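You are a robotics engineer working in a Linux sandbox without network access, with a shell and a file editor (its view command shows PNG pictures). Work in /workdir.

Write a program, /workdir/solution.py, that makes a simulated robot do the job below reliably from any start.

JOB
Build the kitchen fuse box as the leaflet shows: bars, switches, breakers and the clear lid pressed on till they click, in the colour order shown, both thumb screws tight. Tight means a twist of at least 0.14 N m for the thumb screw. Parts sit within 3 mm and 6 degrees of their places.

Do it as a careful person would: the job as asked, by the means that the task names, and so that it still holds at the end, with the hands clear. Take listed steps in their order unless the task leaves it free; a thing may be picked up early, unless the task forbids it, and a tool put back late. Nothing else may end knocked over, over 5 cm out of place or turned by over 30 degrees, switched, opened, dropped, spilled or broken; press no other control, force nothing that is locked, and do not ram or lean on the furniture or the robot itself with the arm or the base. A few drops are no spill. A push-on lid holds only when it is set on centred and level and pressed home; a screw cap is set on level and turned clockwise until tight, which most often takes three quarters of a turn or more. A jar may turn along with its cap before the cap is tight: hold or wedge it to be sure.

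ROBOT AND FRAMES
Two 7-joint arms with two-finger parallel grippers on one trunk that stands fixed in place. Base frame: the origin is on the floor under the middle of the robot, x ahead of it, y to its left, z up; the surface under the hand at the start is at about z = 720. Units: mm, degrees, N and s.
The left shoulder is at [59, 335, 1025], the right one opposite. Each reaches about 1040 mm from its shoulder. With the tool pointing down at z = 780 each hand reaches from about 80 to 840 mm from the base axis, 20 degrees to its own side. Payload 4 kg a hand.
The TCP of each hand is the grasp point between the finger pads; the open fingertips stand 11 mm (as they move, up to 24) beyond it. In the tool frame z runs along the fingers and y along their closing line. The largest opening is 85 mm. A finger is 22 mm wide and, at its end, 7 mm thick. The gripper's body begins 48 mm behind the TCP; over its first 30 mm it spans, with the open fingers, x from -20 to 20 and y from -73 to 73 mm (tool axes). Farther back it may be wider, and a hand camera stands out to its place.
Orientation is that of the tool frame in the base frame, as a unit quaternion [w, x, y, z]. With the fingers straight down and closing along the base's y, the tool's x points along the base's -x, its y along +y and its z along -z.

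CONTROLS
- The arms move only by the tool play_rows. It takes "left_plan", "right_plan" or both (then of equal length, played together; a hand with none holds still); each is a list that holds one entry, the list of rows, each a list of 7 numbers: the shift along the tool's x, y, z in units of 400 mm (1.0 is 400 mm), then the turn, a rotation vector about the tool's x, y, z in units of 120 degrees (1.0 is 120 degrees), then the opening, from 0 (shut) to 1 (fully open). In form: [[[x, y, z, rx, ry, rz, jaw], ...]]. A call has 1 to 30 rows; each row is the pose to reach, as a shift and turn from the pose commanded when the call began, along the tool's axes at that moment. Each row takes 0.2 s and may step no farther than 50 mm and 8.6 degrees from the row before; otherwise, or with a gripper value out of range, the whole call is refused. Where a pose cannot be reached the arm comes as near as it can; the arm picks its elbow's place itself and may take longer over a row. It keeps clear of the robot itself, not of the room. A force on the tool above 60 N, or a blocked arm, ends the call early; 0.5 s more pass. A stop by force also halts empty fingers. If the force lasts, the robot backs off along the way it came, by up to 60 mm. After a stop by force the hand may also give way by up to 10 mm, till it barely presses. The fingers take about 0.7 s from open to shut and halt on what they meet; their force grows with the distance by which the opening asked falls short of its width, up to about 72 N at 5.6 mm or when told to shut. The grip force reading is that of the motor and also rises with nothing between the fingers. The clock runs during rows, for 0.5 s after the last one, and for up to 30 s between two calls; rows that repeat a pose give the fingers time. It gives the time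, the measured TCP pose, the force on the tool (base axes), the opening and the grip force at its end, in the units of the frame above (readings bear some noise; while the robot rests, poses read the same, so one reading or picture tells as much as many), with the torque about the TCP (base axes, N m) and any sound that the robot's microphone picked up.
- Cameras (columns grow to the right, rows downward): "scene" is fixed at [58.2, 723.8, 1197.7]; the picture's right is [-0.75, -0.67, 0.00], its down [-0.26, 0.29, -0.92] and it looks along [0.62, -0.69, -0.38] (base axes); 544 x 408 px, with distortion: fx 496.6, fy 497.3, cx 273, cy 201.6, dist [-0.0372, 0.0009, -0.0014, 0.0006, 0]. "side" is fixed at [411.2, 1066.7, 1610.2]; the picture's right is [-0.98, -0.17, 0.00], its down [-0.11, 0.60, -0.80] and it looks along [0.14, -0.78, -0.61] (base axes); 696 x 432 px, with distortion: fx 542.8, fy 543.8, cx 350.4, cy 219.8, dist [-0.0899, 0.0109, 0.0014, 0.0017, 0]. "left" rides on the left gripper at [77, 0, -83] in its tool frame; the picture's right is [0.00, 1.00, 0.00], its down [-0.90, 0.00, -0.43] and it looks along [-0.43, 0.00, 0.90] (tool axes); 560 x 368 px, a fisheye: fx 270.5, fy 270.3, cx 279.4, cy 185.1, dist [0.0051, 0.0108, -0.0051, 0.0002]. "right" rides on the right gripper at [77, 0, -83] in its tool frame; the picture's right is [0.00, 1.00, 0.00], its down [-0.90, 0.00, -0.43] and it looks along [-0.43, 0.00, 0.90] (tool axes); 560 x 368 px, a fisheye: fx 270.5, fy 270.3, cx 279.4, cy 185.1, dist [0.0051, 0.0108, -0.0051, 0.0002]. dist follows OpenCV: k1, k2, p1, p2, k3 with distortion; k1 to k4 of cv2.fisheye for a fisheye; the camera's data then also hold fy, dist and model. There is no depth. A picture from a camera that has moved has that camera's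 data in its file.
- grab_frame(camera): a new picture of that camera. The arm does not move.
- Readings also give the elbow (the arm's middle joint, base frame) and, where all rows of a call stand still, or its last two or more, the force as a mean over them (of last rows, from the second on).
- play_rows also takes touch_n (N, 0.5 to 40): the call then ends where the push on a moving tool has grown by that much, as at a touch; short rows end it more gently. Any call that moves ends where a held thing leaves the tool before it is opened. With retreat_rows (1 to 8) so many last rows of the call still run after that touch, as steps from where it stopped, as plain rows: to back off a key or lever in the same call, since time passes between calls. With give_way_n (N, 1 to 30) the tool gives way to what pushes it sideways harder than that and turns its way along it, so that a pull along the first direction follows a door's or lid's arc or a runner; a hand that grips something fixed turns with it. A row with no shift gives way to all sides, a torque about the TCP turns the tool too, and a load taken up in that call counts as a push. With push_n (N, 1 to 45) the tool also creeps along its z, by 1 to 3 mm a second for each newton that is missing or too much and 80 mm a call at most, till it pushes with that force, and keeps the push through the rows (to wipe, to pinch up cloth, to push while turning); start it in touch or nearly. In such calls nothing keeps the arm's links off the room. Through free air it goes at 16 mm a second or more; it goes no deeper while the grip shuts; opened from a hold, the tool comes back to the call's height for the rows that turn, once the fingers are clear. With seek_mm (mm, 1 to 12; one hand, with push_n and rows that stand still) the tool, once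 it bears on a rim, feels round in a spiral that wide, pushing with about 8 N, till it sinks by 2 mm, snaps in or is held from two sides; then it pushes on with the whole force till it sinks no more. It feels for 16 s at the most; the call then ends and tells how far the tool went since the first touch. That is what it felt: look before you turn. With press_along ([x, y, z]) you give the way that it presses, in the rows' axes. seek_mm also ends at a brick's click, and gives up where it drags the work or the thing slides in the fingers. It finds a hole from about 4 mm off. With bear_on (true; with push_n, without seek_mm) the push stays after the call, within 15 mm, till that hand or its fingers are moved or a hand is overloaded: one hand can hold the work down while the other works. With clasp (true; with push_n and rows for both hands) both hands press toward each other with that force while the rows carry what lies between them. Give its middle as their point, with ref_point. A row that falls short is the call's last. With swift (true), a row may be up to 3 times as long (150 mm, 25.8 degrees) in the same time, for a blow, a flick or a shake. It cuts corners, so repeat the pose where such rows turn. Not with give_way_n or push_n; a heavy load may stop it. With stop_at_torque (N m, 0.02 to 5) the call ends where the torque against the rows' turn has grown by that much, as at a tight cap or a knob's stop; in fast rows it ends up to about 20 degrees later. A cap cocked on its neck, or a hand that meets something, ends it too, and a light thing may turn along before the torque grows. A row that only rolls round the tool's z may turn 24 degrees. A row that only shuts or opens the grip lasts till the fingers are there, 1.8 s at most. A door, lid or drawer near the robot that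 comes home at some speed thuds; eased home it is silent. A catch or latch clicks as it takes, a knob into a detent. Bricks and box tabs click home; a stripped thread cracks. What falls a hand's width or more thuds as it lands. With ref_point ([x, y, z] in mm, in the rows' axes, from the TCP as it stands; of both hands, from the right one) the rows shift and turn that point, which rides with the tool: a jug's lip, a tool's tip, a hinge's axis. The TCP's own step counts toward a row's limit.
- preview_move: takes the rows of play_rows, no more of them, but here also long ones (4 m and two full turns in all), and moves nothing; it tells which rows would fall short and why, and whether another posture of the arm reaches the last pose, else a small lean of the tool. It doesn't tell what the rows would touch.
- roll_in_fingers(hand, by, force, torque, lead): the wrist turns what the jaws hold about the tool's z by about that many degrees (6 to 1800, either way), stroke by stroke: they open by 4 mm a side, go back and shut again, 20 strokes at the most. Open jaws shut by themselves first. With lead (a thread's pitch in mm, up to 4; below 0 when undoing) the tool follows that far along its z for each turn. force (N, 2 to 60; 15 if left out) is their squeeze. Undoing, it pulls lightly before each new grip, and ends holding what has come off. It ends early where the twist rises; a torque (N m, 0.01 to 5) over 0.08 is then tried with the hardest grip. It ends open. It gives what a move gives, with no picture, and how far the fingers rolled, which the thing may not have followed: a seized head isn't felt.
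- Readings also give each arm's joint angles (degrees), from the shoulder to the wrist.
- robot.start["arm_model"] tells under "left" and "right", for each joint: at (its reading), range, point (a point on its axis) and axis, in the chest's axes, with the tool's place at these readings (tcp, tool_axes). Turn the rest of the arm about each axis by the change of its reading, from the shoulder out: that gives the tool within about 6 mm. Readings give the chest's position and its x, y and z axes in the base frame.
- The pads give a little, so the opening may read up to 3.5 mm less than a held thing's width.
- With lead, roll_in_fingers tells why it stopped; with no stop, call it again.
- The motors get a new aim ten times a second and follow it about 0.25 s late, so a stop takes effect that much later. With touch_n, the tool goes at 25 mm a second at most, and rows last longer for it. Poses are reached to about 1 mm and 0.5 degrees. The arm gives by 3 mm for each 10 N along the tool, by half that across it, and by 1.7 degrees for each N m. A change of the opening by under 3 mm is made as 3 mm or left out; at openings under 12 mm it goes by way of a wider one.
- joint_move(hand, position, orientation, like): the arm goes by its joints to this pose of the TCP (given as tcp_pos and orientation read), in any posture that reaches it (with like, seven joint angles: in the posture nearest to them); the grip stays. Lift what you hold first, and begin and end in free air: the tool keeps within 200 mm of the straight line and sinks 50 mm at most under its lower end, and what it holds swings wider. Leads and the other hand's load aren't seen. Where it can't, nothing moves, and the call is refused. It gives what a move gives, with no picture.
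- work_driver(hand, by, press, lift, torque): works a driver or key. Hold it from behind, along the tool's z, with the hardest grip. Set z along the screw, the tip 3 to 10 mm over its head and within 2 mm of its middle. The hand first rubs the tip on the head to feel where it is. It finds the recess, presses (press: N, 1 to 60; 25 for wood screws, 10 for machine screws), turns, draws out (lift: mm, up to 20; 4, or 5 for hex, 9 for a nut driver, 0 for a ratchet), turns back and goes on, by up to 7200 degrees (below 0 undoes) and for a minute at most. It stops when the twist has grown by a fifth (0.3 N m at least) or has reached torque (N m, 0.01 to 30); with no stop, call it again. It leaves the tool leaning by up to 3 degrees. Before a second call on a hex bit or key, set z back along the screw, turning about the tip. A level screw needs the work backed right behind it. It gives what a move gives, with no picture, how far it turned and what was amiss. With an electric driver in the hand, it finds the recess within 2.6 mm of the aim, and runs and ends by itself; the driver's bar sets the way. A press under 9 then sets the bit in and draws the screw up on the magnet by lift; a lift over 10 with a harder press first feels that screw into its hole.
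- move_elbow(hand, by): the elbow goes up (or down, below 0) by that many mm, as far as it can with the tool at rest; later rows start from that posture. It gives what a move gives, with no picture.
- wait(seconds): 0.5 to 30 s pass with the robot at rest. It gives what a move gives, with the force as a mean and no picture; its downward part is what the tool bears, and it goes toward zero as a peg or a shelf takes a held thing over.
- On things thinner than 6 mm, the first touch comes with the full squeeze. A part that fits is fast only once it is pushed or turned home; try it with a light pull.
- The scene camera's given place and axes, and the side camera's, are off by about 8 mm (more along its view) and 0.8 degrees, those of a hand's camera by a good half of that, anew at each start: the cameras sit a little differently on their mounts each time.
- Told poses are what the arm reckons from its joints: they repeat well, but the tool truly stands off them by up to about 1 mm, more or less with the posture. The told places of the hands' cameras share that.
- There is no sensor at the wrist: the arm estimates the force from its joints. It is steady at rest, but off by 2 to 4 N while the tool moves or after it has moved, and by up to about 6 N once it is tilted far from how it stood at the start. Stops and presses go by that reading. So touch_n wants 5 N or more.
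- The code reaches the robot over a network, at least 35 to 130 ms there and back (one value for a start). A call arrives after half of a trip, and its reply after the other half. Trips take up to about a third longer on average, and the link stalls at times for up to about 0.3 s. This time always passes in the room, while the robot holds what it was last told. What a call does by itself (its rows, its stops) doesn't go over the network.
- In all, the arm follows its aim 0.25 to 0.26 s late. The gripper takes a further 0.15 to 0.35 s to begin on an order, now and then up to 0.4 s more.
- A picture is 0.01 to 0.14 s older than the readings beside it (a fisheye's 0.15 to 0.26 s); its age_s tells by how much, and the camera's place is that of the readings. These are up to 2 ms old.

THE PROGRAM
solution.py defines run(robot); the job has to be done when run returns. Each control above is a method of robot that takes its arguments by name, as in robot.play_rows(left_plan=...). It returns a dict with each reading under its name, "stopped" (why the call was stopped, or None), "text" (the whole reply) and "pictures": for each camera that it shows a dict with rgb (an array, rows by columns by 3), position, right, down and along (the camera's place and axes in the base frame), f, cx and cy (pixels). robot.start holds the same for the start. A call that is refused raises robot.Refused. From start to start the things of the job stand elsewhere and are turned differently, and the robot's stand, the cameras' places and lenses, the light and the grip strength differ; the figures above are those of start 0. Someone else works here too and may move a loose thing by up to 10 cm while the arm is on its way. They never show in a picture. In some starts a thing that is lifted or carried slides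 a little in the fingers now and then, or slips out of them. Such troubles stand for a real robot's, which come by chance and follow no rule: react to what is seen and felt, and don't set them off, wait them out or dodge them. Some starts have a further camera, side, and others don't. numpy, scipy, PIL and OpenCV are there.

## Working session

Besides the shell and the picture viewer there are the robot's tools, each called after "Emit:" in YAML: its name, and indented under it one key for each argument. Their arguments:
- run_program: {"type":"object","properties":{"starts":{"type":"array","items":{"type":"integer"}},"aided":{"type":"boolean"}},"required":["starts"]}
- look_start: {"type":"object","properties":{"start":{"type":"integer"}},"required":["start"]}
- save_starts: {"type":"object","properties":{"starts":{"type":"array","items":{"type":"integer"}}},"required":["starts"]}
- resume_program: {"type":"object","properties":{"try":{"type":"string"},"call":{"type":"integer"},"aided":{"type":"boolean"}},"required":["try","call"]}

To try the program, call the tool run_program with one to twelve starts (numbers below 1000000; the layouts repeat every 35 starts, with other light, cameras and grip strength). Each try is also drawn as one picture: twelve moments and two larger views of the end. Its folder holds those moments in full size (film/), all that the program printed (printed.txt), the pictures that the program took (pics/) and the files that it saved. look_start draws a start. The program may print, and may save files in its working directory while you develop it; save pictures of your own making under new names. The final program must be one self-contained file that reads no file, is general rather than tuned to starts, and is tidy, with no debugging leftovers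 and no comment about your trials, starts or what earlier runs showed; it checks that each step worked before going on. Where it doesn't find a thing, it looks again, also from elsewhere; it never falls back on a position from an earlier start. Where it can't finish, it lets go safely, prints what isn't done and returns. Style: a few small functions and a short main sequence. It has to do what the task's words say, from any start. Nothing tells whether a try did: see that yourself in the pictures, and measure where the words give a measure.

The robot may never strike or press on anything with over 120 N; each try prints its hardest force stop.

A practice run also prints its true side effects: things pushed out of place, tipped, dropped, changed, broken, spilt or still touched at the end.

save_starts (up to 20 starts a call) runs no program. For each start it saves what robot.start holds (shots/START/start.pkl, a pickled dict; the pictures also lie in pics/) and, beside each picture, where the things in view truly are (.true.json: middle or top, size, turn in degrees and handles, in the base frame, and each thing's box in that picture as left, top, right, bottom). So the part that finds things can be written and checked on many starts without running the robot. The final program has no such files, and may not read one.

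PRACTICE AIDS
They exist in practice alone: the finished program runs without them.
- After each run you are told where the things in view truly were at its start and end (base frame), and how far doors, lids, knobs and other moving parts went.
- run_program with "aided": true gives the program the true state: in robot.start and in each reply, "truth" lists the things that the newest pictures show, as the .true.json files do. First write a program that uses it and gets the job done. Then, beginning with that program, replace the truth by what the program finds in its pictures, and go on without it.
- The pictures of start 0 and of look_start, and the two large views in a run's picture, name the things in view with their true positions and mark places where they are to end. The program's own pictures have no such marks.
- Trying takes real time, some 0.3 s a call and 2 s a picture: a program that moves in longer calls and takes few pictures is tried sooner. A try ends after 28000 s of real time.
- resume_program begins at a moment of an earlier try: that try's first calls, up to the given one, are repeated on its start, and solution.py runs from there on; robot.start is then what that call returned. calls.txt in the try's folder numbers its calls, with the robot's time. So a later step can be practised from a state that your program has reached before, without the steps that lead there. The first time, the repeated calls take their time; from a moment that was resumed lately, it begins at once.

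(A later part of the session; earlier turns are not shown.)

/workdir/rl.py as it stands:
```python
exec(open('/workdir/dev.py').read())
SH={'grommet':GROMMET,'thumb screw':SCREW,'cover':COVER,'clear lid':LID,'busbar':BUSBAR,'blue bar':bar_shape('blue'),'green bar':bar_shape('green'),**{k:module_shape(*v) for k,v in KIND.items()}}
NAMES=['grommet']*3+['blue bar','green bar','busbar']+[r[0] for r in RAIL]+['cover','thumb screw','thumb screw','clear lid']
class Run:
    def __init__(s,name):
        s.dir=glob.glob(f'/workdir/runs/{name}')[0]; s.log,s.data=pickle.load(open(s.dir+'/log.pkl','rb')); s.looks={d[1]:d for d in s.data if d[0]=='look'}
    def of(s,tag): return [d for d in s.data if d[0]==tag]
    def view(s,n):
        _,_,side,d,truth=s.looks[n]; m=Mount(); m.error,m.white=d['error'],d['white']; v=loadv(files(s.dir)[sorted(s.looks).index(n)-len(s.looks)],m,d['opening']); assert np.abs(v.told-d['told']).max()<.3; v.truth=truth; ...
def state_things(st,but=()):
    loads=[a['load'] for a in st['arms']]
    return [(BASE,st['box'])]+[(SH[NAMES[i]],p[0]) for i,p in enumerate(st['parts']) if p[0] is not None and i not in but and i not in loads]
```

Emit:
run_program:
  starts: [192,193,194,195,196,197,198,199,200,201,202,203]

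```text
start 192: the program ran to its end; ended at 1932 s after 1047 calls; force stops 0; side effects: none; picture: runs/034_start192/film.png
truly, at the start (base frame, mm): cable grommet middle [528.0, -142.0, 746.0], turned -38.0 degrees; cable grommet middle [497.0, 169.0, 725.0], turned -59.0 degrees; cable grommet middle [540.0, -18.0, 746.0], turned -90.0 degrees; busbar middle [592.0, 30.0, 743.0], turned -90.0 degrees; fuse box cover middle [707.0, 293.0, 749.0], turned -90.0 degrees; blue neutral bar middle [540.0, -232.0, 739.0], turned -146.0 degrees; green earth bar middle [562.0, -400.0, 739.0], turned 82.0 degrees; main switch middle [755.0, -175.0, 770.0], turned -90.0 degrees; earth leakage switch middle [619.0, -315.0, 750.0], turned -85.0 degrees; purple breaker middle [755.0, -365.0, 770.0], turned -90.0 degrees; blue breaker middle [653.0, -165.0, 770.0], turned -90.0 degrees; black breaker middle [755.0, -275.0, 770.0], turned -90.0 degrees; black breaker middle [653.0, -235.0, 770.0], turned -90.0 degrees; orange breaker middle [653.0, -365.0, 770.0], turned -90.0 degrees; green breaker middle [755.0, -230.0, 770.0], turned -90.0 degrees; blank module middle [755.0, -320.0, 765.0], turned -90.0 degrees
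truly, at the end (base frame, mm): cable grommet middle [791.0, 65.0, 757.0], turned -90.0 degrees; cable grommet middle [791.0, -45.0, 757.0], turned 90.0 degrees; cable grommet middle [791.0, 10.0, 757.0], turned -90.0 degrees; busbar middle [665.0, 37.0, 746.0], turned -90.0 degrees; fuse box cover middle [707.0, 10.0, 789.0], turned -90.0 degrees; blue neutral bar middle [763.0, 52.0, 749.0], turned 90.0 degrees; green earth bar middle [763.0, -32.0, 749.0], turned 90.0 degrees; main switch middle [707.0, -73.0, 776.0], turned -90.0 degrees; earth leakage switch middle [707.0, -36.0, 776.0], turned -90.0 degrees; purple breaker middle [707.0, -8.0, 776.0], turned -90.0 degrees; blue breaker middle [707.0, 10.0, 776.0], turned -90.0 degrees; black breaker middle [707.0, 47.0, 776.0], turned -90.0 degrees; black breaker middle [707.0, 28.0, 776.0], turned -90.0 degrees; orange breaker middle [707.0, 65.0, 776.0], turned -90.0 degrees; green breaker middle [707.0, 84.0, 776.0], turned -90.0 degrees; blank module middle [707.0, 102.0, 771.0], turned -90.0 degrees
Trouble: the grommet is not where it was
Trouble: it found no way there; nothing moved
Trouble: it found no way there; nothing moved
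The fuse box is built.
calls 1043 pics 124 t 1932.2 real 3218 cpu 189

start 193: the program ran to its end; ended at 2040 s after 1111 calls; force stops 0; side effects: none; picture: runs/034_start193/film.png
truly, at the start (base frame, mm): cable grommet middle [506.0, 182.0, 725.0], turned 85.0 degrees; cable grommet middle [540.0, -4.0, 746.0], turned -90.0 degrees; cable grommet middle [540.0, -68.0, 746.0], turned -90.0 degrees; busbar middle [592.0, -20.0, 743.0], turned -90.0 degrees; fuse box cover middle [707.0, 243.0, 749.0], turned -90.0 degrees; blue neutral bar middle [570.0, -294.0, 739.0], turned 62.0 degrees; green earth bar middle [681.0, -470.0, 727.0], turned -2.0 degrees; main switch middle [755.0, -225.0, 770.0], turned -90.0 degrees; earth leakage switch middle [653.0, -350.0, 770.0], turned -90.0 degrees; purple breaker middle [755.0, -415.0, 770.0], turned -90.0 degrees; blue breaker middle [653.0, -215.0, 770.0], turned -90.0 degrees; black breaker middle [755.0, -325.0, 770.0], turned -90.0 degrees; black breaker middle [653.0, -285.0, 770.0], turned -90.0 degrees; orange breaker middle [653.0, -415.0, 770.0], turned -90.0 degrees; green breaker middle [755.0, -280.0, 770.0], turned -90.0 degrees; blank module middle [529.0, -434.0, 741.0], turned -159.0 degrees
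truly, at the end (base frame, mm): cable grommet middle [790.0, -95.0, 757.0], turned 90.0 degrees; cable grommet middle [791.0, -40.0, 757.0], turned -91.0 degrees; cable grommet middle [790.0, 15.0, 757.0], turned -90.0 degrees; busbar middle [664.0, -12.0, 746.0], turned -90.0 degrees; fuse box cover middle [707.0, -40.0, 789.0], turned -90.0 degrees; blue neutral bar middle [763.0, 2.0, 749.0], turned 90.0 degrees; green earth bar middle [763.0, -82.0, 749.0], turned 90.0 degrees; main switch middle [707.0, -122.0, 776.0], turned -90.0 degrees; earth leakage switch middle [707.0, -86.0, 776.0], turned -90.0 degrees; purple breaker middle [707.0, -58.0, 776.0], turned -90.0 degrees; blue breaker middle [707.0, -40.0, 776.0], turned -90.0 degrees; black breaker middle [707.0, -3.0, 776.0], turned -90.0 degrees; black breaker middle [707.0, -21.0, 776.0], turned -90.0 degrees; orange breaker middle [707.0, 16.0, 776.0], turned -90.0 degrees; green breaker middle [707.0, 34.0, 776.0], turned -90.0 degrees; blank module middle [707.0, 52.0, 771.0], turned 90.0 degrees
The fuse box is built.
calls 1111 pics 136 t 2040.4 real 3199 cpu 207

start 194: the program ran to its end; ended at 2366 s after 1269 calls; force stops 0; side effects: none; picture: runs/034_start194/film.png
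truly, at the start (base frame, mm): cable grommet middle [509.0, 289.0, 731.0], turned 89.0 degrees; cable grommet middle [591.0, 157.0, 746.0], turned -109.0 degrees; cable grommet middle [494.0, 66.0, 725.0], turned -92.0 degrees; busbar middle [592.0, 30.0, 743.0], turned -90.0 degrees; fuse box cover middle [707.0, 293.0, 749.0], turned -90.0 degrees; blue neutral bar middle [534.0, -219.0, 739.0], turned -46.0 degrees; green earth bar middle [528.0, -306.0, 739.0], turned 14.0 degrees; main switch middle [755.0, -175.0, 770.0], turned -90.0 degrees; earth leakage switch middle [653.0, -300.0, 770.0], turned -90.0 degrees; purple breaker middle [755.0, -365.0, 770.0], turned -90.0 degrees; blue breaker middle [653.0, -165.0, 770.0], turned -90.0 degrees; black breaker middle [755.0, -275.0, 770.0], turned -90.0 degrees; black breaker middle [653.0, -235.0, 770.0], turned -90.0 degrees; orange breaker middle [653.0, -365.0, 770.0], turned -90.0 degrees; green breaker middle [755.0, -230.0, 770.0], turned -90.0 degrees; blank module middle [755.0, -320.0, 765.0], turned -90.0 degrees
truly, at the end (base frame, mm): cable grommet middle [791.0, -45.0, 757.0], turned -90.0 degrees; cable grommet middle [791.0, 10.0, 757.0], turned -90.0 degrees; cable grommet middle [791.0, 65.0, 757.0], turned 90.0 degrees; busbar middle [665.0, 38.0, 746.0], turned -90.0 degrees; fuse box cover middle [707.0, 9.0, 789.0], turned -90.0 degrees; blue neutral bar middle [764.0, 52.0, 749.0], turned -90.0 degrees; green earth bar middle [764.0, -32.0, 749.0], turned 90.0 degrees; main switch middle [708.0, -73.0, 776.0], turned -90.0 degrees; earth leakage switch middle [708.0, -36.0, 776.0], turned -90.0 degrees; purple breaker middle [708.0, -9.0, 776.0], turned -90.0 degrees; blue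 breaker middle [708.0, 10.0, 776.0], turned -90.0 degrees; black breaker middle [708.0, 47.0, 776.0], turned -90.0 degrees; black breaker middle [708.0, 28.0, 776.0], turned -91.0 degrees; orange breaker middle [708.0, 65.0, 776.0], turned -90.0 degrees; green breaker middle [708.0, 83.0, 776.0], turned -90.0 degrees; blank module middle [708.0, 102.0, 771.0], turned -90.0 degrees
Trouble: the clear lid does not click
Trouble: the clear lid does not click
Trouble: the clear lid does not click
The fuse box is built.
calls 1269 pics 156 t 2366.2 real 3497 cpu 199

start 195: the program ran to its end; ended at 2415 s after 1292 calls; force stops 0; side effects: none; picture: runs/034_start195/film.png
truly, at the start (base frame, mm): cable grommet middle [503.0, 146.0, 725.0], turned -103.0 degrees; cable grommet middle [540.0, 46.0, 746.0], turned -90.0 degrees; cable grommet middle [525.0, -57.0, 746.0], turned 110.0 degrees; busbar middle [592.0, 30.0, 743.0], turned -90.0 degrees; fuse box cover middle [707.0, 293.0, 749.0], turned -90.0 degrees; blue neutral bar middle [547.0, -192.0, 739.0], turned 107.0 degrees; green earth bar middle [523.0, -373.0, 739.0], turned -130.0 degrees; main switch middle [755.0, -175.0, 770.0], turned -90.0 degrees; earth leakage switch middle [541.0, -293.0, 750.0], turned -164.0 degrees; purple breaker middle [755.0, -365.0, 770.0], turned -90.0 degrees; blue breaker middle [653.0, -165.0, 770.0], turned -90.0 degrees; black breaker middle [755.0, -275.0, 770.0], turned -90.0 degrees; black breaker middle [653.0, -235.0, 770.0], turned -90.0 degrees; orange breaker middle [653.0, -365.0, 770.0], turned -90.0 degrees; green breaker middle [755.0, -230.0, 770.0], turned -90.0 degrees; blank module middle [707.0, -322.0, 741.0],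 turned 72.0 degrees
truly, at the end (base frame, mm): cable grommet middle [790.0, -43.0, 757.0], turned 90.0 degrees; cable grommet middle [790.0, 12.0, 757.0], turned -90.0 degrees; cable grommet middle [791.0, 67.0, 757.0], turned 90.0 degrees; busbar middle [664.0, 40.0, 746.0], turned -90.0 degrees; fuse box cover middle [707.0, 13.0, 789.0], turned -90.0 degrees; blue neutral bar middle [763.0, 54.0, 749.0], turned 90.0 degrees; green earth bar middle [763.0, -30.0, 749.0], turned 90.0 degrees; main switch middle [707.0, -70.0, 776.0], turned -90.0 degrees; earth leakage switch middle [707.0, -33.0, 776.0], turned -90.0 degrees; purple breaker middle [707.0, -6.0, 776.0], turned -89.0 degrees; blue breaker middle [707.0, 13.0, 776.0], turned -90.0 degrees; black breaker middle [707.0, 49.0, 776.0], turned -90.0 degrees; black breaker middle [707.0, 31.0, 776.0], turned -90.0 degrees; orange breaker middle [707.0, 68.0, 776.0], turned -90.0 degrees; green breaker middle [707.0, 86.0, 776.0], turned -90.0 degrees; blank module middle [707.0, 105.0, 771.0], turned 90.0 degrees
Trouble: the purple breaker has slipped out of the fingers
Trouble: the orange breaker does not click
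Trouble: the thumb screw has slipped out of the fingers
The fuse box is built.
calls 1292 pics 162 t 2414.9 real 3846 cpu 343

start 196: the program ran to its end; ended at 2270 s after 1273 calls; force stops 0; side effects: none; picture: runs/034_start196/film.png
truly, at the start (base frame, mm): cable grommet middle [498.0, -13.0, 725.0], turned 94.0 degrees; cable grommet middle [503.0, 285.0, 725.0], turned -72.0 degrees; cable grommet middle [556.0, 153.0, 746.0], turned -92.0 degrees; busbar middle [592.0, 80.0, 743.0], turned -90.0 degrees; fuse box cover middle [707.0, 343.0, 749.0], turned -90.0 degrees; blue neutral bar middle [528.0, -188.0, 739.0], turned 177.0 degrees; green earth bar middle [547.0, -298.0, 739.0], turned 153.0 degrees; main switch middle [755.0, -125.0, 770.0], turned -90.0 degrees; earth leakage switch middle [653.0, -250.0, 770.0], turned -90.0 degrees; purple breaker middle [755.0, -315.0, 770.0], turned -90.0 degrees; blue breaker middle [653.0, -115.0, 770.0], turned -90.0 degrees; black breaker middle [755.0, -225.0, 770.0], turned -90.0 degrees; black breaker middle [653.0, -185.0, 770.0], turned -90.0 degrees; orange breaker middle [653.0, -315.0, 770.0], turned -90.0 degrees; green breaker middle [755.0, -180.0, 770.0], turned -90.0 degrees; blank module middle [755.0, -270.0, 765.0], turned -90.0 degrees
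truly, at the end (base frame, mm): cable grommet middle [791.0, 60.0, 757.0], turned -90.0 degrees; cable grommet middle [791.0, 5.0, 757.0], turned 89.0 degrees; cable grommet middle [791.0, 115.0, 757.0], turned -90.0 degrees; busbar middle [664.0, 88.0, 746.0], turned -90.0 degrees; fuse box cover middle [708.0, 61.0, 789.0], turned -90.0 degrees; blue neutral bar middle [764.0, 102.0, 749.0], turned 90.0 degrees; green earth bar middle [763.0, 18.0, 749.0], turned 90.0 degrees; main switch middle [707.0, -23.0, 776.0], turned -90.0 degrees; earth leakage switch middle [707.0, 14.0, 776.0], turned -91.0 degrees; purple breaker middle [707.0, 42.0, 776.0], turned -90.0 degrees; blue breaker middle [707.0, 60.0, 776.0], turned -90.0 degrees; black breaker middle [708.0, 97.0, 776.0], turned -91.0 degrees; black breaker middle [708.0, 79.0, 776.0], turned -90.0 degrees; orange breaker middle [708.0, 115.0, 776.0], turned -91.0 degrees; green breaker middle [708.0, 134.0, 776.0], turned -90.0 degrees; blank module middle [708.0, 152.0, 771.0], turned -91.0 degrees
Trouble: the thumb screw has moved
Trouble: the thumb screw does not go in
The fuse box is built.
calls 1273 pics 148 t 2269.9 real 3485 cpu 211

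start 197: the program ran to its end; ended at 2085 s after 1093 calls; force stops 0; side effects: none; picture: runs/034_start197/film.png
truly, at the start (base frame, mm): cable grommet middle [535.0, 386.0, 746.0], turned -72.0 degrees; cable grommet middle [572.0, 145.0, 746.0], turned 178.0 degrees; cable grommet middle [540.0, -18.0, 746.0], turned -90.0 degrees; busbar middle [592.0, 30.0, 743.0], turned -90.0 degrees; fuse box cover middle [786.0, 357.0, 747.0], turned -171.0 degrees; blue neutral bar middle [565.0, -185.0, 739.0], turned -33.0 degrees; green earth bar middle [666.0, -284.0, 739.0], turned -162.0 degrees; main switch middle [755.0, -175.0, 770.0], turned -90.0 degrees; earth leakage switch middle [524.0, -383.0, 750.0], turned -142.0 degrees; purple breaker middle [755.0, -365.0, 770.0], turned -90.0 degrees; blue breaker middle [653.0, -165.0, 770.0], turned -90.0 degrees; black breaker middle [755.0, -275.0, 770.0], turned -90.0 degrees; black breaker middle [653.0, -235.0, 770.0], turned -90.0 degrees; orange breaker middle [653.0, -365.0, 770.0], turned -90.0 degrees; green breaker middle [755.0, -230.0, 770.0], turned -90.0 degrees; blank module middle [698.0, -418.0, 738.0], turned -90.0 degrees
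truly, at the end (base frame, mm): cable grommet middle [791.0, 11.0, 757.0], turned 90.0 degrees; cable grommet middle [791.0, 66.0, 757.0], turned -90.0 degrees; cable grommet middle [791.0, -45.0, 757.0], turned -90.0 degrees; busbar middle [664.0, 39.0, 746.0], turned -90.0 degrees; fuse box cover middle [707.0, 11.0, 789.0], turned -90.0 degrees; blue neutral bar middle [763.0, 53.0, 749.0], turned 90.0 degrees; green earth bar middle [763.0, -31.0, 749.0], turned -90.0 degrees; main switch middle [707.0, -72.0, 776.0], turned -90.0 degrees; earth leakage switch middle [707.0, -35.0, 776.0], turned -90.0 degrees; purple breaker middle [707.0, -8.0, 776.0], turned -91.0 degrees; blue breaker middle [707.0, 11.0, 776.0], turned -90.0 degrees; black breaker middle [707.0, 47.0, 776.0], turned -90.0 degrees; black breaker middle [707.0, 29.0, 776.0], turned -90.0 degrees; orange breaker middle [707.0, 66.0, 776.0], turned -90.0 degrees; green breaker middle [707.0, 84.0, 776.0], turned -90.0 degrees; blank module middle [707.0, 103.0, 771.0], turned 90.0 degrees
The fuse box is built.
calls 1093 pics 137 t 2084.7 real 3353 cpu 291

start 198: the program ran to its end; ended at 1920 s after 1023 calls; force stops 0; side effects: none; picture: runs/034_start198/film.png
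truly, at the start (base frame, mm): cable grommet middle [538.0, 59.0, 746.0], turned -104.0 degrees; cable grommet middle [540.0, -54.0, 746.0], turned -90.0 degrees; cable grommet middle [551.0, -278.0, 746.0], turned -38.0 degrees; busbar middle [592.0, -70.0, 743.0], turned -90.0 degrees; fuse box cover middle [707.0, 193.0, 749.0], turned -90.0 degrees; blue neutral bar middle [545.0, -360.0, 739.0], turned -14.0 degrees; green earth bar middle [548.0, -468.0, 739.0], turned 51.0 degrees; main switch middle [755.0, -275.0, 770.0], turned -90.0 degrees; earth leakage switch middle [653.0, -400.0, 770.0], turned -90.0 degrees; purple breaker middle [755.0, -465.0, 770.0], turned -90.0 degrees; blue breaker middle [653.0, -265.0, 770.0], turned -90.0 degrees; black breaker middle [755.0, -375.0, 770.0], turned -90.0 degrees; black breaker middle [653.0, -335.0, 770.0], turned -90.0 degrees; orange breaker middle [653.0, -465.0, 770.0], turned -90.0 degrees; green breaker middle [755.0, -330.0, 770.0], turned -90.0 degrees; blank module middle [820.0, -370.0, 754.0], turned -180.0 degrees
truly, at the end (base frame, mm): cable grommet middle [791.0, -35.0, 757.0], turned 90.0 degrees; cable grommet middle [791.0, -145.0, 757.0], turned -90.0 degrees; cable grommet middle [792.0, -90.0, 757.0], turned -90.0 degrees; busbar middle [665.0, -62.0, 746.0], turned -90.0 degrees; fuse box cover middle [708.0, -90.0, 789.0], turned -90.0 degrees; blue neutral bar middle [764.0, -48.0, 749.0], turned 90.0 degrees; green earth bar middle [764.0, -132.0, 749.0], turned 90.0 degrees; main switch middle [708.0, -172.0, 776.0], turned -90.0 degrees; earth leakage switch middle [708.0, -136.0, 776.0], turned -90.0 degrees; purple breaker middle [708.0, -108.0, 776.0], turned -90.0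 degrees; blue breaker middle [708.0, -90.0, 776.0], turned -90.0 degrees; black breaker middle [708.0, -53.0, 776.0], turned -90.0 degrees; black breaker middle [708.0, -71.0, 776.0], turned -90.0 degrees; orange breaker middle [708.0, -34.0, 776.0], turned -90.0 degrees; green breaker middle [708.0, -16.0, 776.0], turned -90.0 degrees; blank module middle [708.0, 2.0, 771.0], turned -91.0 degrees
The fuse box is built.
calls 1023 pics 122 t 1920.0 real 3003 cpu 188

start 199: the program ran to its end; ended at 1915 s after 1054 calls; force stops 0; side effects: none; picture: runs/034_start199/film.png
truly, at the start (base frame, mm): cable grommet middle [540.0, 110.0, 746.0], turned -90.0 degrees; cable grommet middle [559.0, 157.0, 746.0], turned -48.0 degrees; cable grommet middle [540.0, -18.0, 746.0], turned -90.0 degrees; busbar middle [592.0, 30.0, 743.0], turned -90.0 degrees; fuse box cover middle [707.0, 293.0, 749.0], turned -90.0 degrees; blue neutral bar middle [526.0, -186.0, 739.0], turned -142.0 degrees; green earth bar middle [529.0, -341.0, 739.0], turned 71.0 degrees; main switch middle [755.0, -175.0, 770.0], turned -90.0 degrees; earth leakage switch middle [653.0, -300.0, 770.0], turned -90.0 degrees; purple breaker middle [755.0, -365.0, 770.0], turned -90.0 degrees; blue breaker middle [653.0, -165.0, 770.0], turned -90.0 degrees; black breaker middle [755.0, -275.0, 770.0], turned -90.0 degrees; black breaker middle [653.0, -235.0, 770.0], turned -90.0 degrees; orange breaker middle [653.0, -365.0, 770.0], turned -90.0 degrees; green breaker middle [755.0, -230.0, 770.0], turned -90.0 degrees; blank module middle [799.0, -317.0, 741.0], turned -13.0 degrees
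truly, at the end (base frame, mm): cable grommet middle [791.0, -45.0, 757.0], turned -90.0 degrees; cable grommet middle [791.0, 66.0, 757.0], turned -90.0 degrees; cable grommet middle [791.0, 11.0, 757.0], turned -90.0 degrees; busbar middle [664.0, 38.0, 746.0], turned -90.0 degrees; fuse box cover middle [706.0, 11.0, 789.0], turned -90.0 degrees; blue neutral bar middle [763.0, 52.0, 749.0], turned 90.0 degrees; green earth bar middle [763.0, -32.0, 749.0], turned 90.0 degrees; main switch middle [707.0, -72.0, 776.0], turned -90.0 degrees; earth leakage switch middle [707.0, -36.0, 776.0], turned -90.0 degrees; purple breaker middle [707.0, -8.0, 776.0], turned -90.0 degrees; blue breaker middle [707.0, 10.0, 776.0], turned -90.0 degrees; black breaker middle [707.0, 47.0, 776.0], turned -90.0 degrees; black breaker middle [707.0, 29.0, 776.0], turned -90.0 degrees; orange breaker middle [707.0, 66.0, 776.0], turned -90.0 degrees; green breaker middle [707.0, 84.0, 776.0], turned -90.0 degrees; blank module middle [707.0, 102.0, 771.0], turned 90.0 degrees
Trouble: the green bar has slipped out of the fingers
Trouble: the cover has slipped out of the fingers
Trouble: the cover has slipped out of the fingers
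The fuse box is built.
calls 1054 pics 129 t 1914.7 real 2999 cpu 188

start 200: the program ran to its end; ended at 1830 s after 1017 calls; force stops 0; side effects: none; picture: runs/034_start200/film.png
truly, at the start (base frame, mm): cable grommet middle [525.0, 21.0, 746.0], turned 160.0 degrees; cable grommet middle [590.0, 145.0, 746.0], turned -73.0 degrees; cable grommet middle [508.0, -204.0, 725.0], turned 90.0 degrees; busbar middle [592.0, 30.0, 743.0], turned -90.0 degrees; fuse box cover middle [707.0, 293.0, 749.0], turned -90.0 degrees; blue neutral bar middle [557.0, -215.0, 746.0], turned -90.0 degrees; green earth bar middle [566.0, -377.0, 739.0], turned -158.0 degrees; main switch middle [755.0, -175.0, 770.0], turned -90.0 degrees; earth leakage switch middle [653.0, -300.0, 770.0], turned -90.0 degrees; purple breaker middle [755.0, -365.0, 770.0], turned -90.0 degrees; blue breaker middle [653.0, -165.0, 770.0], turned -90.0 degrees; black breaker middle [755.0, -275.0, 770.0], turned -90.0 degrees; black breaker middle [653.0, -235.0, 770.0], turned -90.0 degrees; orange breaker middle [653.0, -365.0, 770.0], turned -90.0 degrees; green breaker middle [755.0, -230.0, 770.0], turned -90.0 degrees; blank module middle [830.0, -321.0, 737.0], turned 0.0 degrees
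truly, at the end (base frame, mm): cable grommet middle [791.0, 9.0, 757.0], turned 90.0 degrees; cable grommet middle [791.0, 65.0, 757.0], turned -90.0 degrees; cable grommet middle [791.0, -46.0, 757.0], turned -90.0 degrees; busbar middle [665.0, 37.0, 746.0], turned -90.0 degrees; fuse box cover middle [708.0, 10.0, 789.0], turned -90.0 degrees; blue neutral bar middle [764.0, 51.0, 749.0], turned -90.0 degrees; green earth bar middle [764.0, -33.0, 749.0], turned 90.0 degrees; main switch middle [707.0, -73.0, 776.0], turned -90.0 degrees; earth leakage switch middle [708.0, -36.0, 776.0], turned -90.0 degrees; purple breaker middle [708.0, -9.0, 776.0], turned -90.0 degrees; blue breaker middle [708.0, 10.0, 776.0], turned -90.0 degrees; black breaker middle [708.0, 46.0, 776.0], turned -90.0 degrees; black breaker middle [708.0, 28.0, 776.0], turned -90.0 degrees; orange breaker middle [708.0, 65.0, 776.0], turned -90.0 degrees; green breaker middle [708.0, 83.0, 776.0], turned -90.0 degrees; blank module middle [708.0, 102.0, 771.0], turned 90.0 degrees
The fuse box is built.
calls 1017 pics 116 t 1829.8 real 2892 cpu 210

start 201: the program ran to its end; ended at 2315 s after 1239 calls; force stops 0; side effects: none; picture: runs/034_start201/film.png
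truly, at the start (base frame, mm): cable grommet middle [508.0, 45.0, 725.0], turned -90.0 degrees; cable grommet middle [488.0, 174.0, 725.0], turned -115.0 degrees; cable grommet middle [584.0, 113.0, 746.0], turned -7.0 degrees; busbar middle [592.0, -20.0, 743.0], turned -90.0 degrees; fuse box cover middle [740.0, 298.0, 748.0], turned -179.0 degrees; blue neutral bar middle [615.0, -253.0, 739.0], turned -173.0 degrees; green earth bar middle [519.0, -419.0, 738.0], turned 113.0 degrees; main switch middle [755.0, -225.0, 770.0], turned -90.0 degrees; earth leakage switch middle [626.0, -357.0, 750.0], turned 77.0 degrees; purple breaker middle [755.0, -415.0, 770.0], turned -90.0 degrees; blue breaker middle [653.0, -215.0, 770.0], turned -90.0 degrees; black breaker middle [755.0, -325.0, 770.0], turned -90.0 degrees; black breaker middle [653.0, -285.0, 770.0], turned -90.0 degrees; orange breaker middle [653.0, -415.0, 770.0], turned -90.0 degrees; green breaker middle [755.0, -280.0, 770.0], turned -90.0 degrees; blank module middle [755.0, -370.0, 765.0], turned -90.0 degrees
truly, at the end (base frame, mm): cable grommet middle [791.0, -40.0, 757.0], turned 90.0 degrees; cable grommet middle [791.0, -95.0, 757.0], turned 90.0 degrees; cable grommet middle [791.0, 15.0, 757.0], turned 90.0 degrees; busbar middle [664.0, -11.0, 746.0], turned -90.0 degrees; fuse box cover middle [707.0, -39.0, 789.0], turned -90.0 degrees; blue neutral bar middle [763.0, 2.0, 749.0], turned 90.0 degrees; green earth bar middle [763.0, -82.0, 749.0], turned 90.0 degrees; main switch middle [707.0, -122.0, 776.0], turned -90.0 degrees; earth leakage switch middle [707.0, -85.0, 776.0], turned -90.0 degrees; purple breaker middle [707.0, -58.0, 776.0], turned -90.0 degrees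; blue breaker middle [707.0, -39.0, 776.0], turned -90.0 degrees; black breaker middle [707.0, -3.0, 776.0], turned -90.0 degrees; black breaker middle [707.0, -21.0, 776.0], turned -90.0 degrees; orange breaker middle [707.0, 16.0, 776.0], turned -90.0 degrees; green breaker middle [707.0, 34.0, 776.0], turned -90.0 degrees; blank module middle [707.0, 53.0, 771.0], turned 90.0 degrees
Trouble: the clear lid is not where it was
The fuse box is built.
calls 1239 pics 146 t 2315.2 real 3435 cpu 224

start 202: the program ran to its end; ended at 1466 s after 618 calls; force stops 0; side effects: none; picture: runs/034_start202/film.png
truly, at the start (base frame, mm): cable grommet middle [508.0, -17.0, 725.0], turned 90.0 degrees; cable grommet middle [550.0, 105.0, 746.0], turned -136.0 degrees; cable grommet middle [556.0, 46.0, 746.0], turned -86.0 degrees; busbar middle [592.0, -20.0, 743.0], turned -90.0 degrees; fuse box cover middle [707.0, 243.0, 749.0], turned -90.0 degrees; blue neutral bar middle [519.0, -247.0, 738.0], turned 158.0 degrees; green earth bar middle [557.0, -365.0, 746.0], turned -90.0 degrees; main switch middle [755.0, -225.0, 770.0], turned -90.0 degrees; earth leakage switch middle [653.0, -350.0, 770.0], turned -90.0 degrees; purple breaker middle [755.0, -415.0, 770.0], turned -90.0 degrees; blue breaker middle [653.0, -215.0, 770.0], turned -90.0 degrees; black breaker middle [755.0, -325.0, 770.0], turned -90.0 degrees; black breaker middle [653.0, -285.0, 770.0], turned -90.0 degrees; orange breaker middle [653.0, -415.0, 770.0], turned -90.0 degrees; green breaker middle [755.0, -280.0, 770.0], turned -90.0 degrees; blank module middle [833.0, -357.0, 736.0], turned -2.0 degrees
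truly, at the end (base frame, mm): cable grommet middle [508.0, -17.0, 725.0], turned 90.0 degrees; cable grommet middle [550.0, 105.0, 746.0], turned -136.0 degrees; cable grommet middle [793.0, 12.0, 777.0], turned -88.0 degrees; busbar middle [592.0, -20.0, 743.0], turned -90.0 degrees; fuse box cover middle [707.0, 243.0, 749.0], turned -90.0 degrees; blue neutral bar middle [519.0, -247.0, 738.0], turned 158.0 degrees; green earth bar middle [557.0, -365.0, 746.0], turned -90.0 degrees; main switch middle [755.0, -225.0, 770.0], turned -90.0 degrees; earth leakage switch middle [653.0, -350.0, 770.0], turned -90.0 degrees; purple breaker middle [755.0, -415.0, 770.0], turned -90.0 degrees; blue breaker middle [653.0, -215.0, 770.0], turned -90.0 degrees; black breaker middle [755.0, -325.0, 770.0], turned -90.0 degrees; black breaker middle [653.0, -285.0, 770.0], turned -90.0 degrees; orange breaker middle [653.0, -415.0, 770.0], turned -90.0 degrees; green breaker middle [755.0, -280.0, 770.0], turned -90.0 degrees; blank module middle [833.0, -357.0, 736.0], turned -2.0 degrees
Trouble: the grommet is not where it was
Trouble: the grommet cannot be grasped
Trouble: the grommet cannot be grasped
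Trouble: the grommet cannot be grasped
Trouble: the grommet cannot be grasped
Trouble: the grommet cannot be grasped
Trouble: the grommet cannot be grasped
Trouble: the grommet cannot be grasped
Trouble: the grommet cannot be grasped
Trouble: the grommet cannot be grasped
Trouble: the grommet cannot be grasped
Trouble: the grommet cannot be grasped
Trouble: the grommet cannot be grasped
Trouble: the grommet cannot be grasped
Trouble: the grommet cannot be grasped
Trouble: the grommet cannot be grasped
Trouble: the grommet cannot be grasped
Trouble: the grommet cannot be grasped
Trouble: the grommet cannot be grasped
Trouble: the grommet cannot be grasped
Not done: grommet, grommet, grommet, blue bar, green bar, busbar, main switch, earth leakage switch, purple breaker, blue breaker, black breaker, black breaker, orange breaker, green breaker, blank module, cover, thumb screw, thumb screw, clear lid
calls 618 pics 135 t 1466.4 real 2255 cpu 470

start 203: the program ran to its end; ended at 2364 s after 1264 calls; force stops 0; side effects: none; picture: runs/034_start203/film.png
truly, at the start (base frame, mm): cable grommet middle [540.0, 110.0, 746.0], turned -90.0 degrees; cable grommet middle [576.0, 152.0, 746.0], turned 23.0 degrees; cable grommet middle [529.0, 15.0, 746.0], turned -10.0 degrees; busbar middle [592.0, 30.0, 743.0], turned -90.0 degrees; fuse box cover middle [741.0, 302.0, 749.0], turned -80.0 degrees; blue neutral bar middle [565.0, -253.0, 739.0], turned -125.0 degrees; green earth bar middle [564.0, -354.0, 739.0], turned -150.0 degrees; main switch middle [755.0, -175.0, 770.0], turned -90.0 degrees; earth leakage switch middle [653.0, -300.0, 770.0], turned -90.0 degrees; purple breaker middle [755.0, -365.0, 770.0], turned -90.0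 degrees; blue breaker middle [653.0, -165.0, 770.0], turned -90.0 degrees; black breaker middle [755.0, -275.0, 770.0], turned -90.0 degrees; black breaker middle [653.0, -235.0, 770.0], turned -90.0 degrees; orange breaker middle [653.0, -365.0, 770.0], turned -90.0 degrees; green breaker middle [755.0, -230.0, 770.0], turned -90.0 degrees; blank module middle [755.0, -320.0, 765.0], turned -90.0 degrees
truly, at the end (base frame, mm): cable grommet middle [791.0, 11.0, 757.0], turned -90.0 degrees; cable grommet middle [791.0, 66.0, 757.0], turned 90.0 degrees; cable grommet middle [791.0, -44.0, 757.0], turned -90.0 degrees; busbar middle [665.0, 39.0, 746.0], turned -90.0 degrees; fuse box cover middle [708.0, 10.0, 789.0], turned -90.0 degrees; blue neutral bar middle [764.0, 53.0, 749.0], turned -90.0 degrees; green earth bar middle [764.0, -31.0, 749.0], turned -90.0 degrees; main switch middle [708.0, -72.0, 776.0], turned -90.0 degrees; earth leakage switch middle [708.0, -35.0, 776.0], turned -89.0 degrees; purple breaker middle [708.0, -8.0, 776.0], turned -90.0 degrees; blue breaker middle [708.0, 11.0, 776.0], turned -90.0 degrees; black breaker middle [708.0, 47.0, 776.0], turned -90.0 degrees; black breaker middle [708.0, 29.0, 776.0], turned -90.0 degrees; orange breaker middle [708.0, 66.0, 776.0], turned -90.0 degrees; green breaker middle [708.0, 84.0, 776.0], turned -90.0 degrees; blank module middle [708.0, 103.0, 771.0], turned -90.0 degrees
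Trouble: the green bar has slipped out of the fingers
Trouble: the busbar is not free for the fingers
Trouble: the busbar has slipped out of the fingers
Trouble: the earth leakage switch has slipped out of the fingers
Trouble: the thumb screw has slipped out of the fingers
Trouble: the thumb screw cannot be grasped
Trouble: the hand has no room with the thumb screw
Trouble: the hand has no room with the thumb screw
The fuse box is built.
calls 1264 pics 178 t 2364.4 real 3430 cpu 256
```

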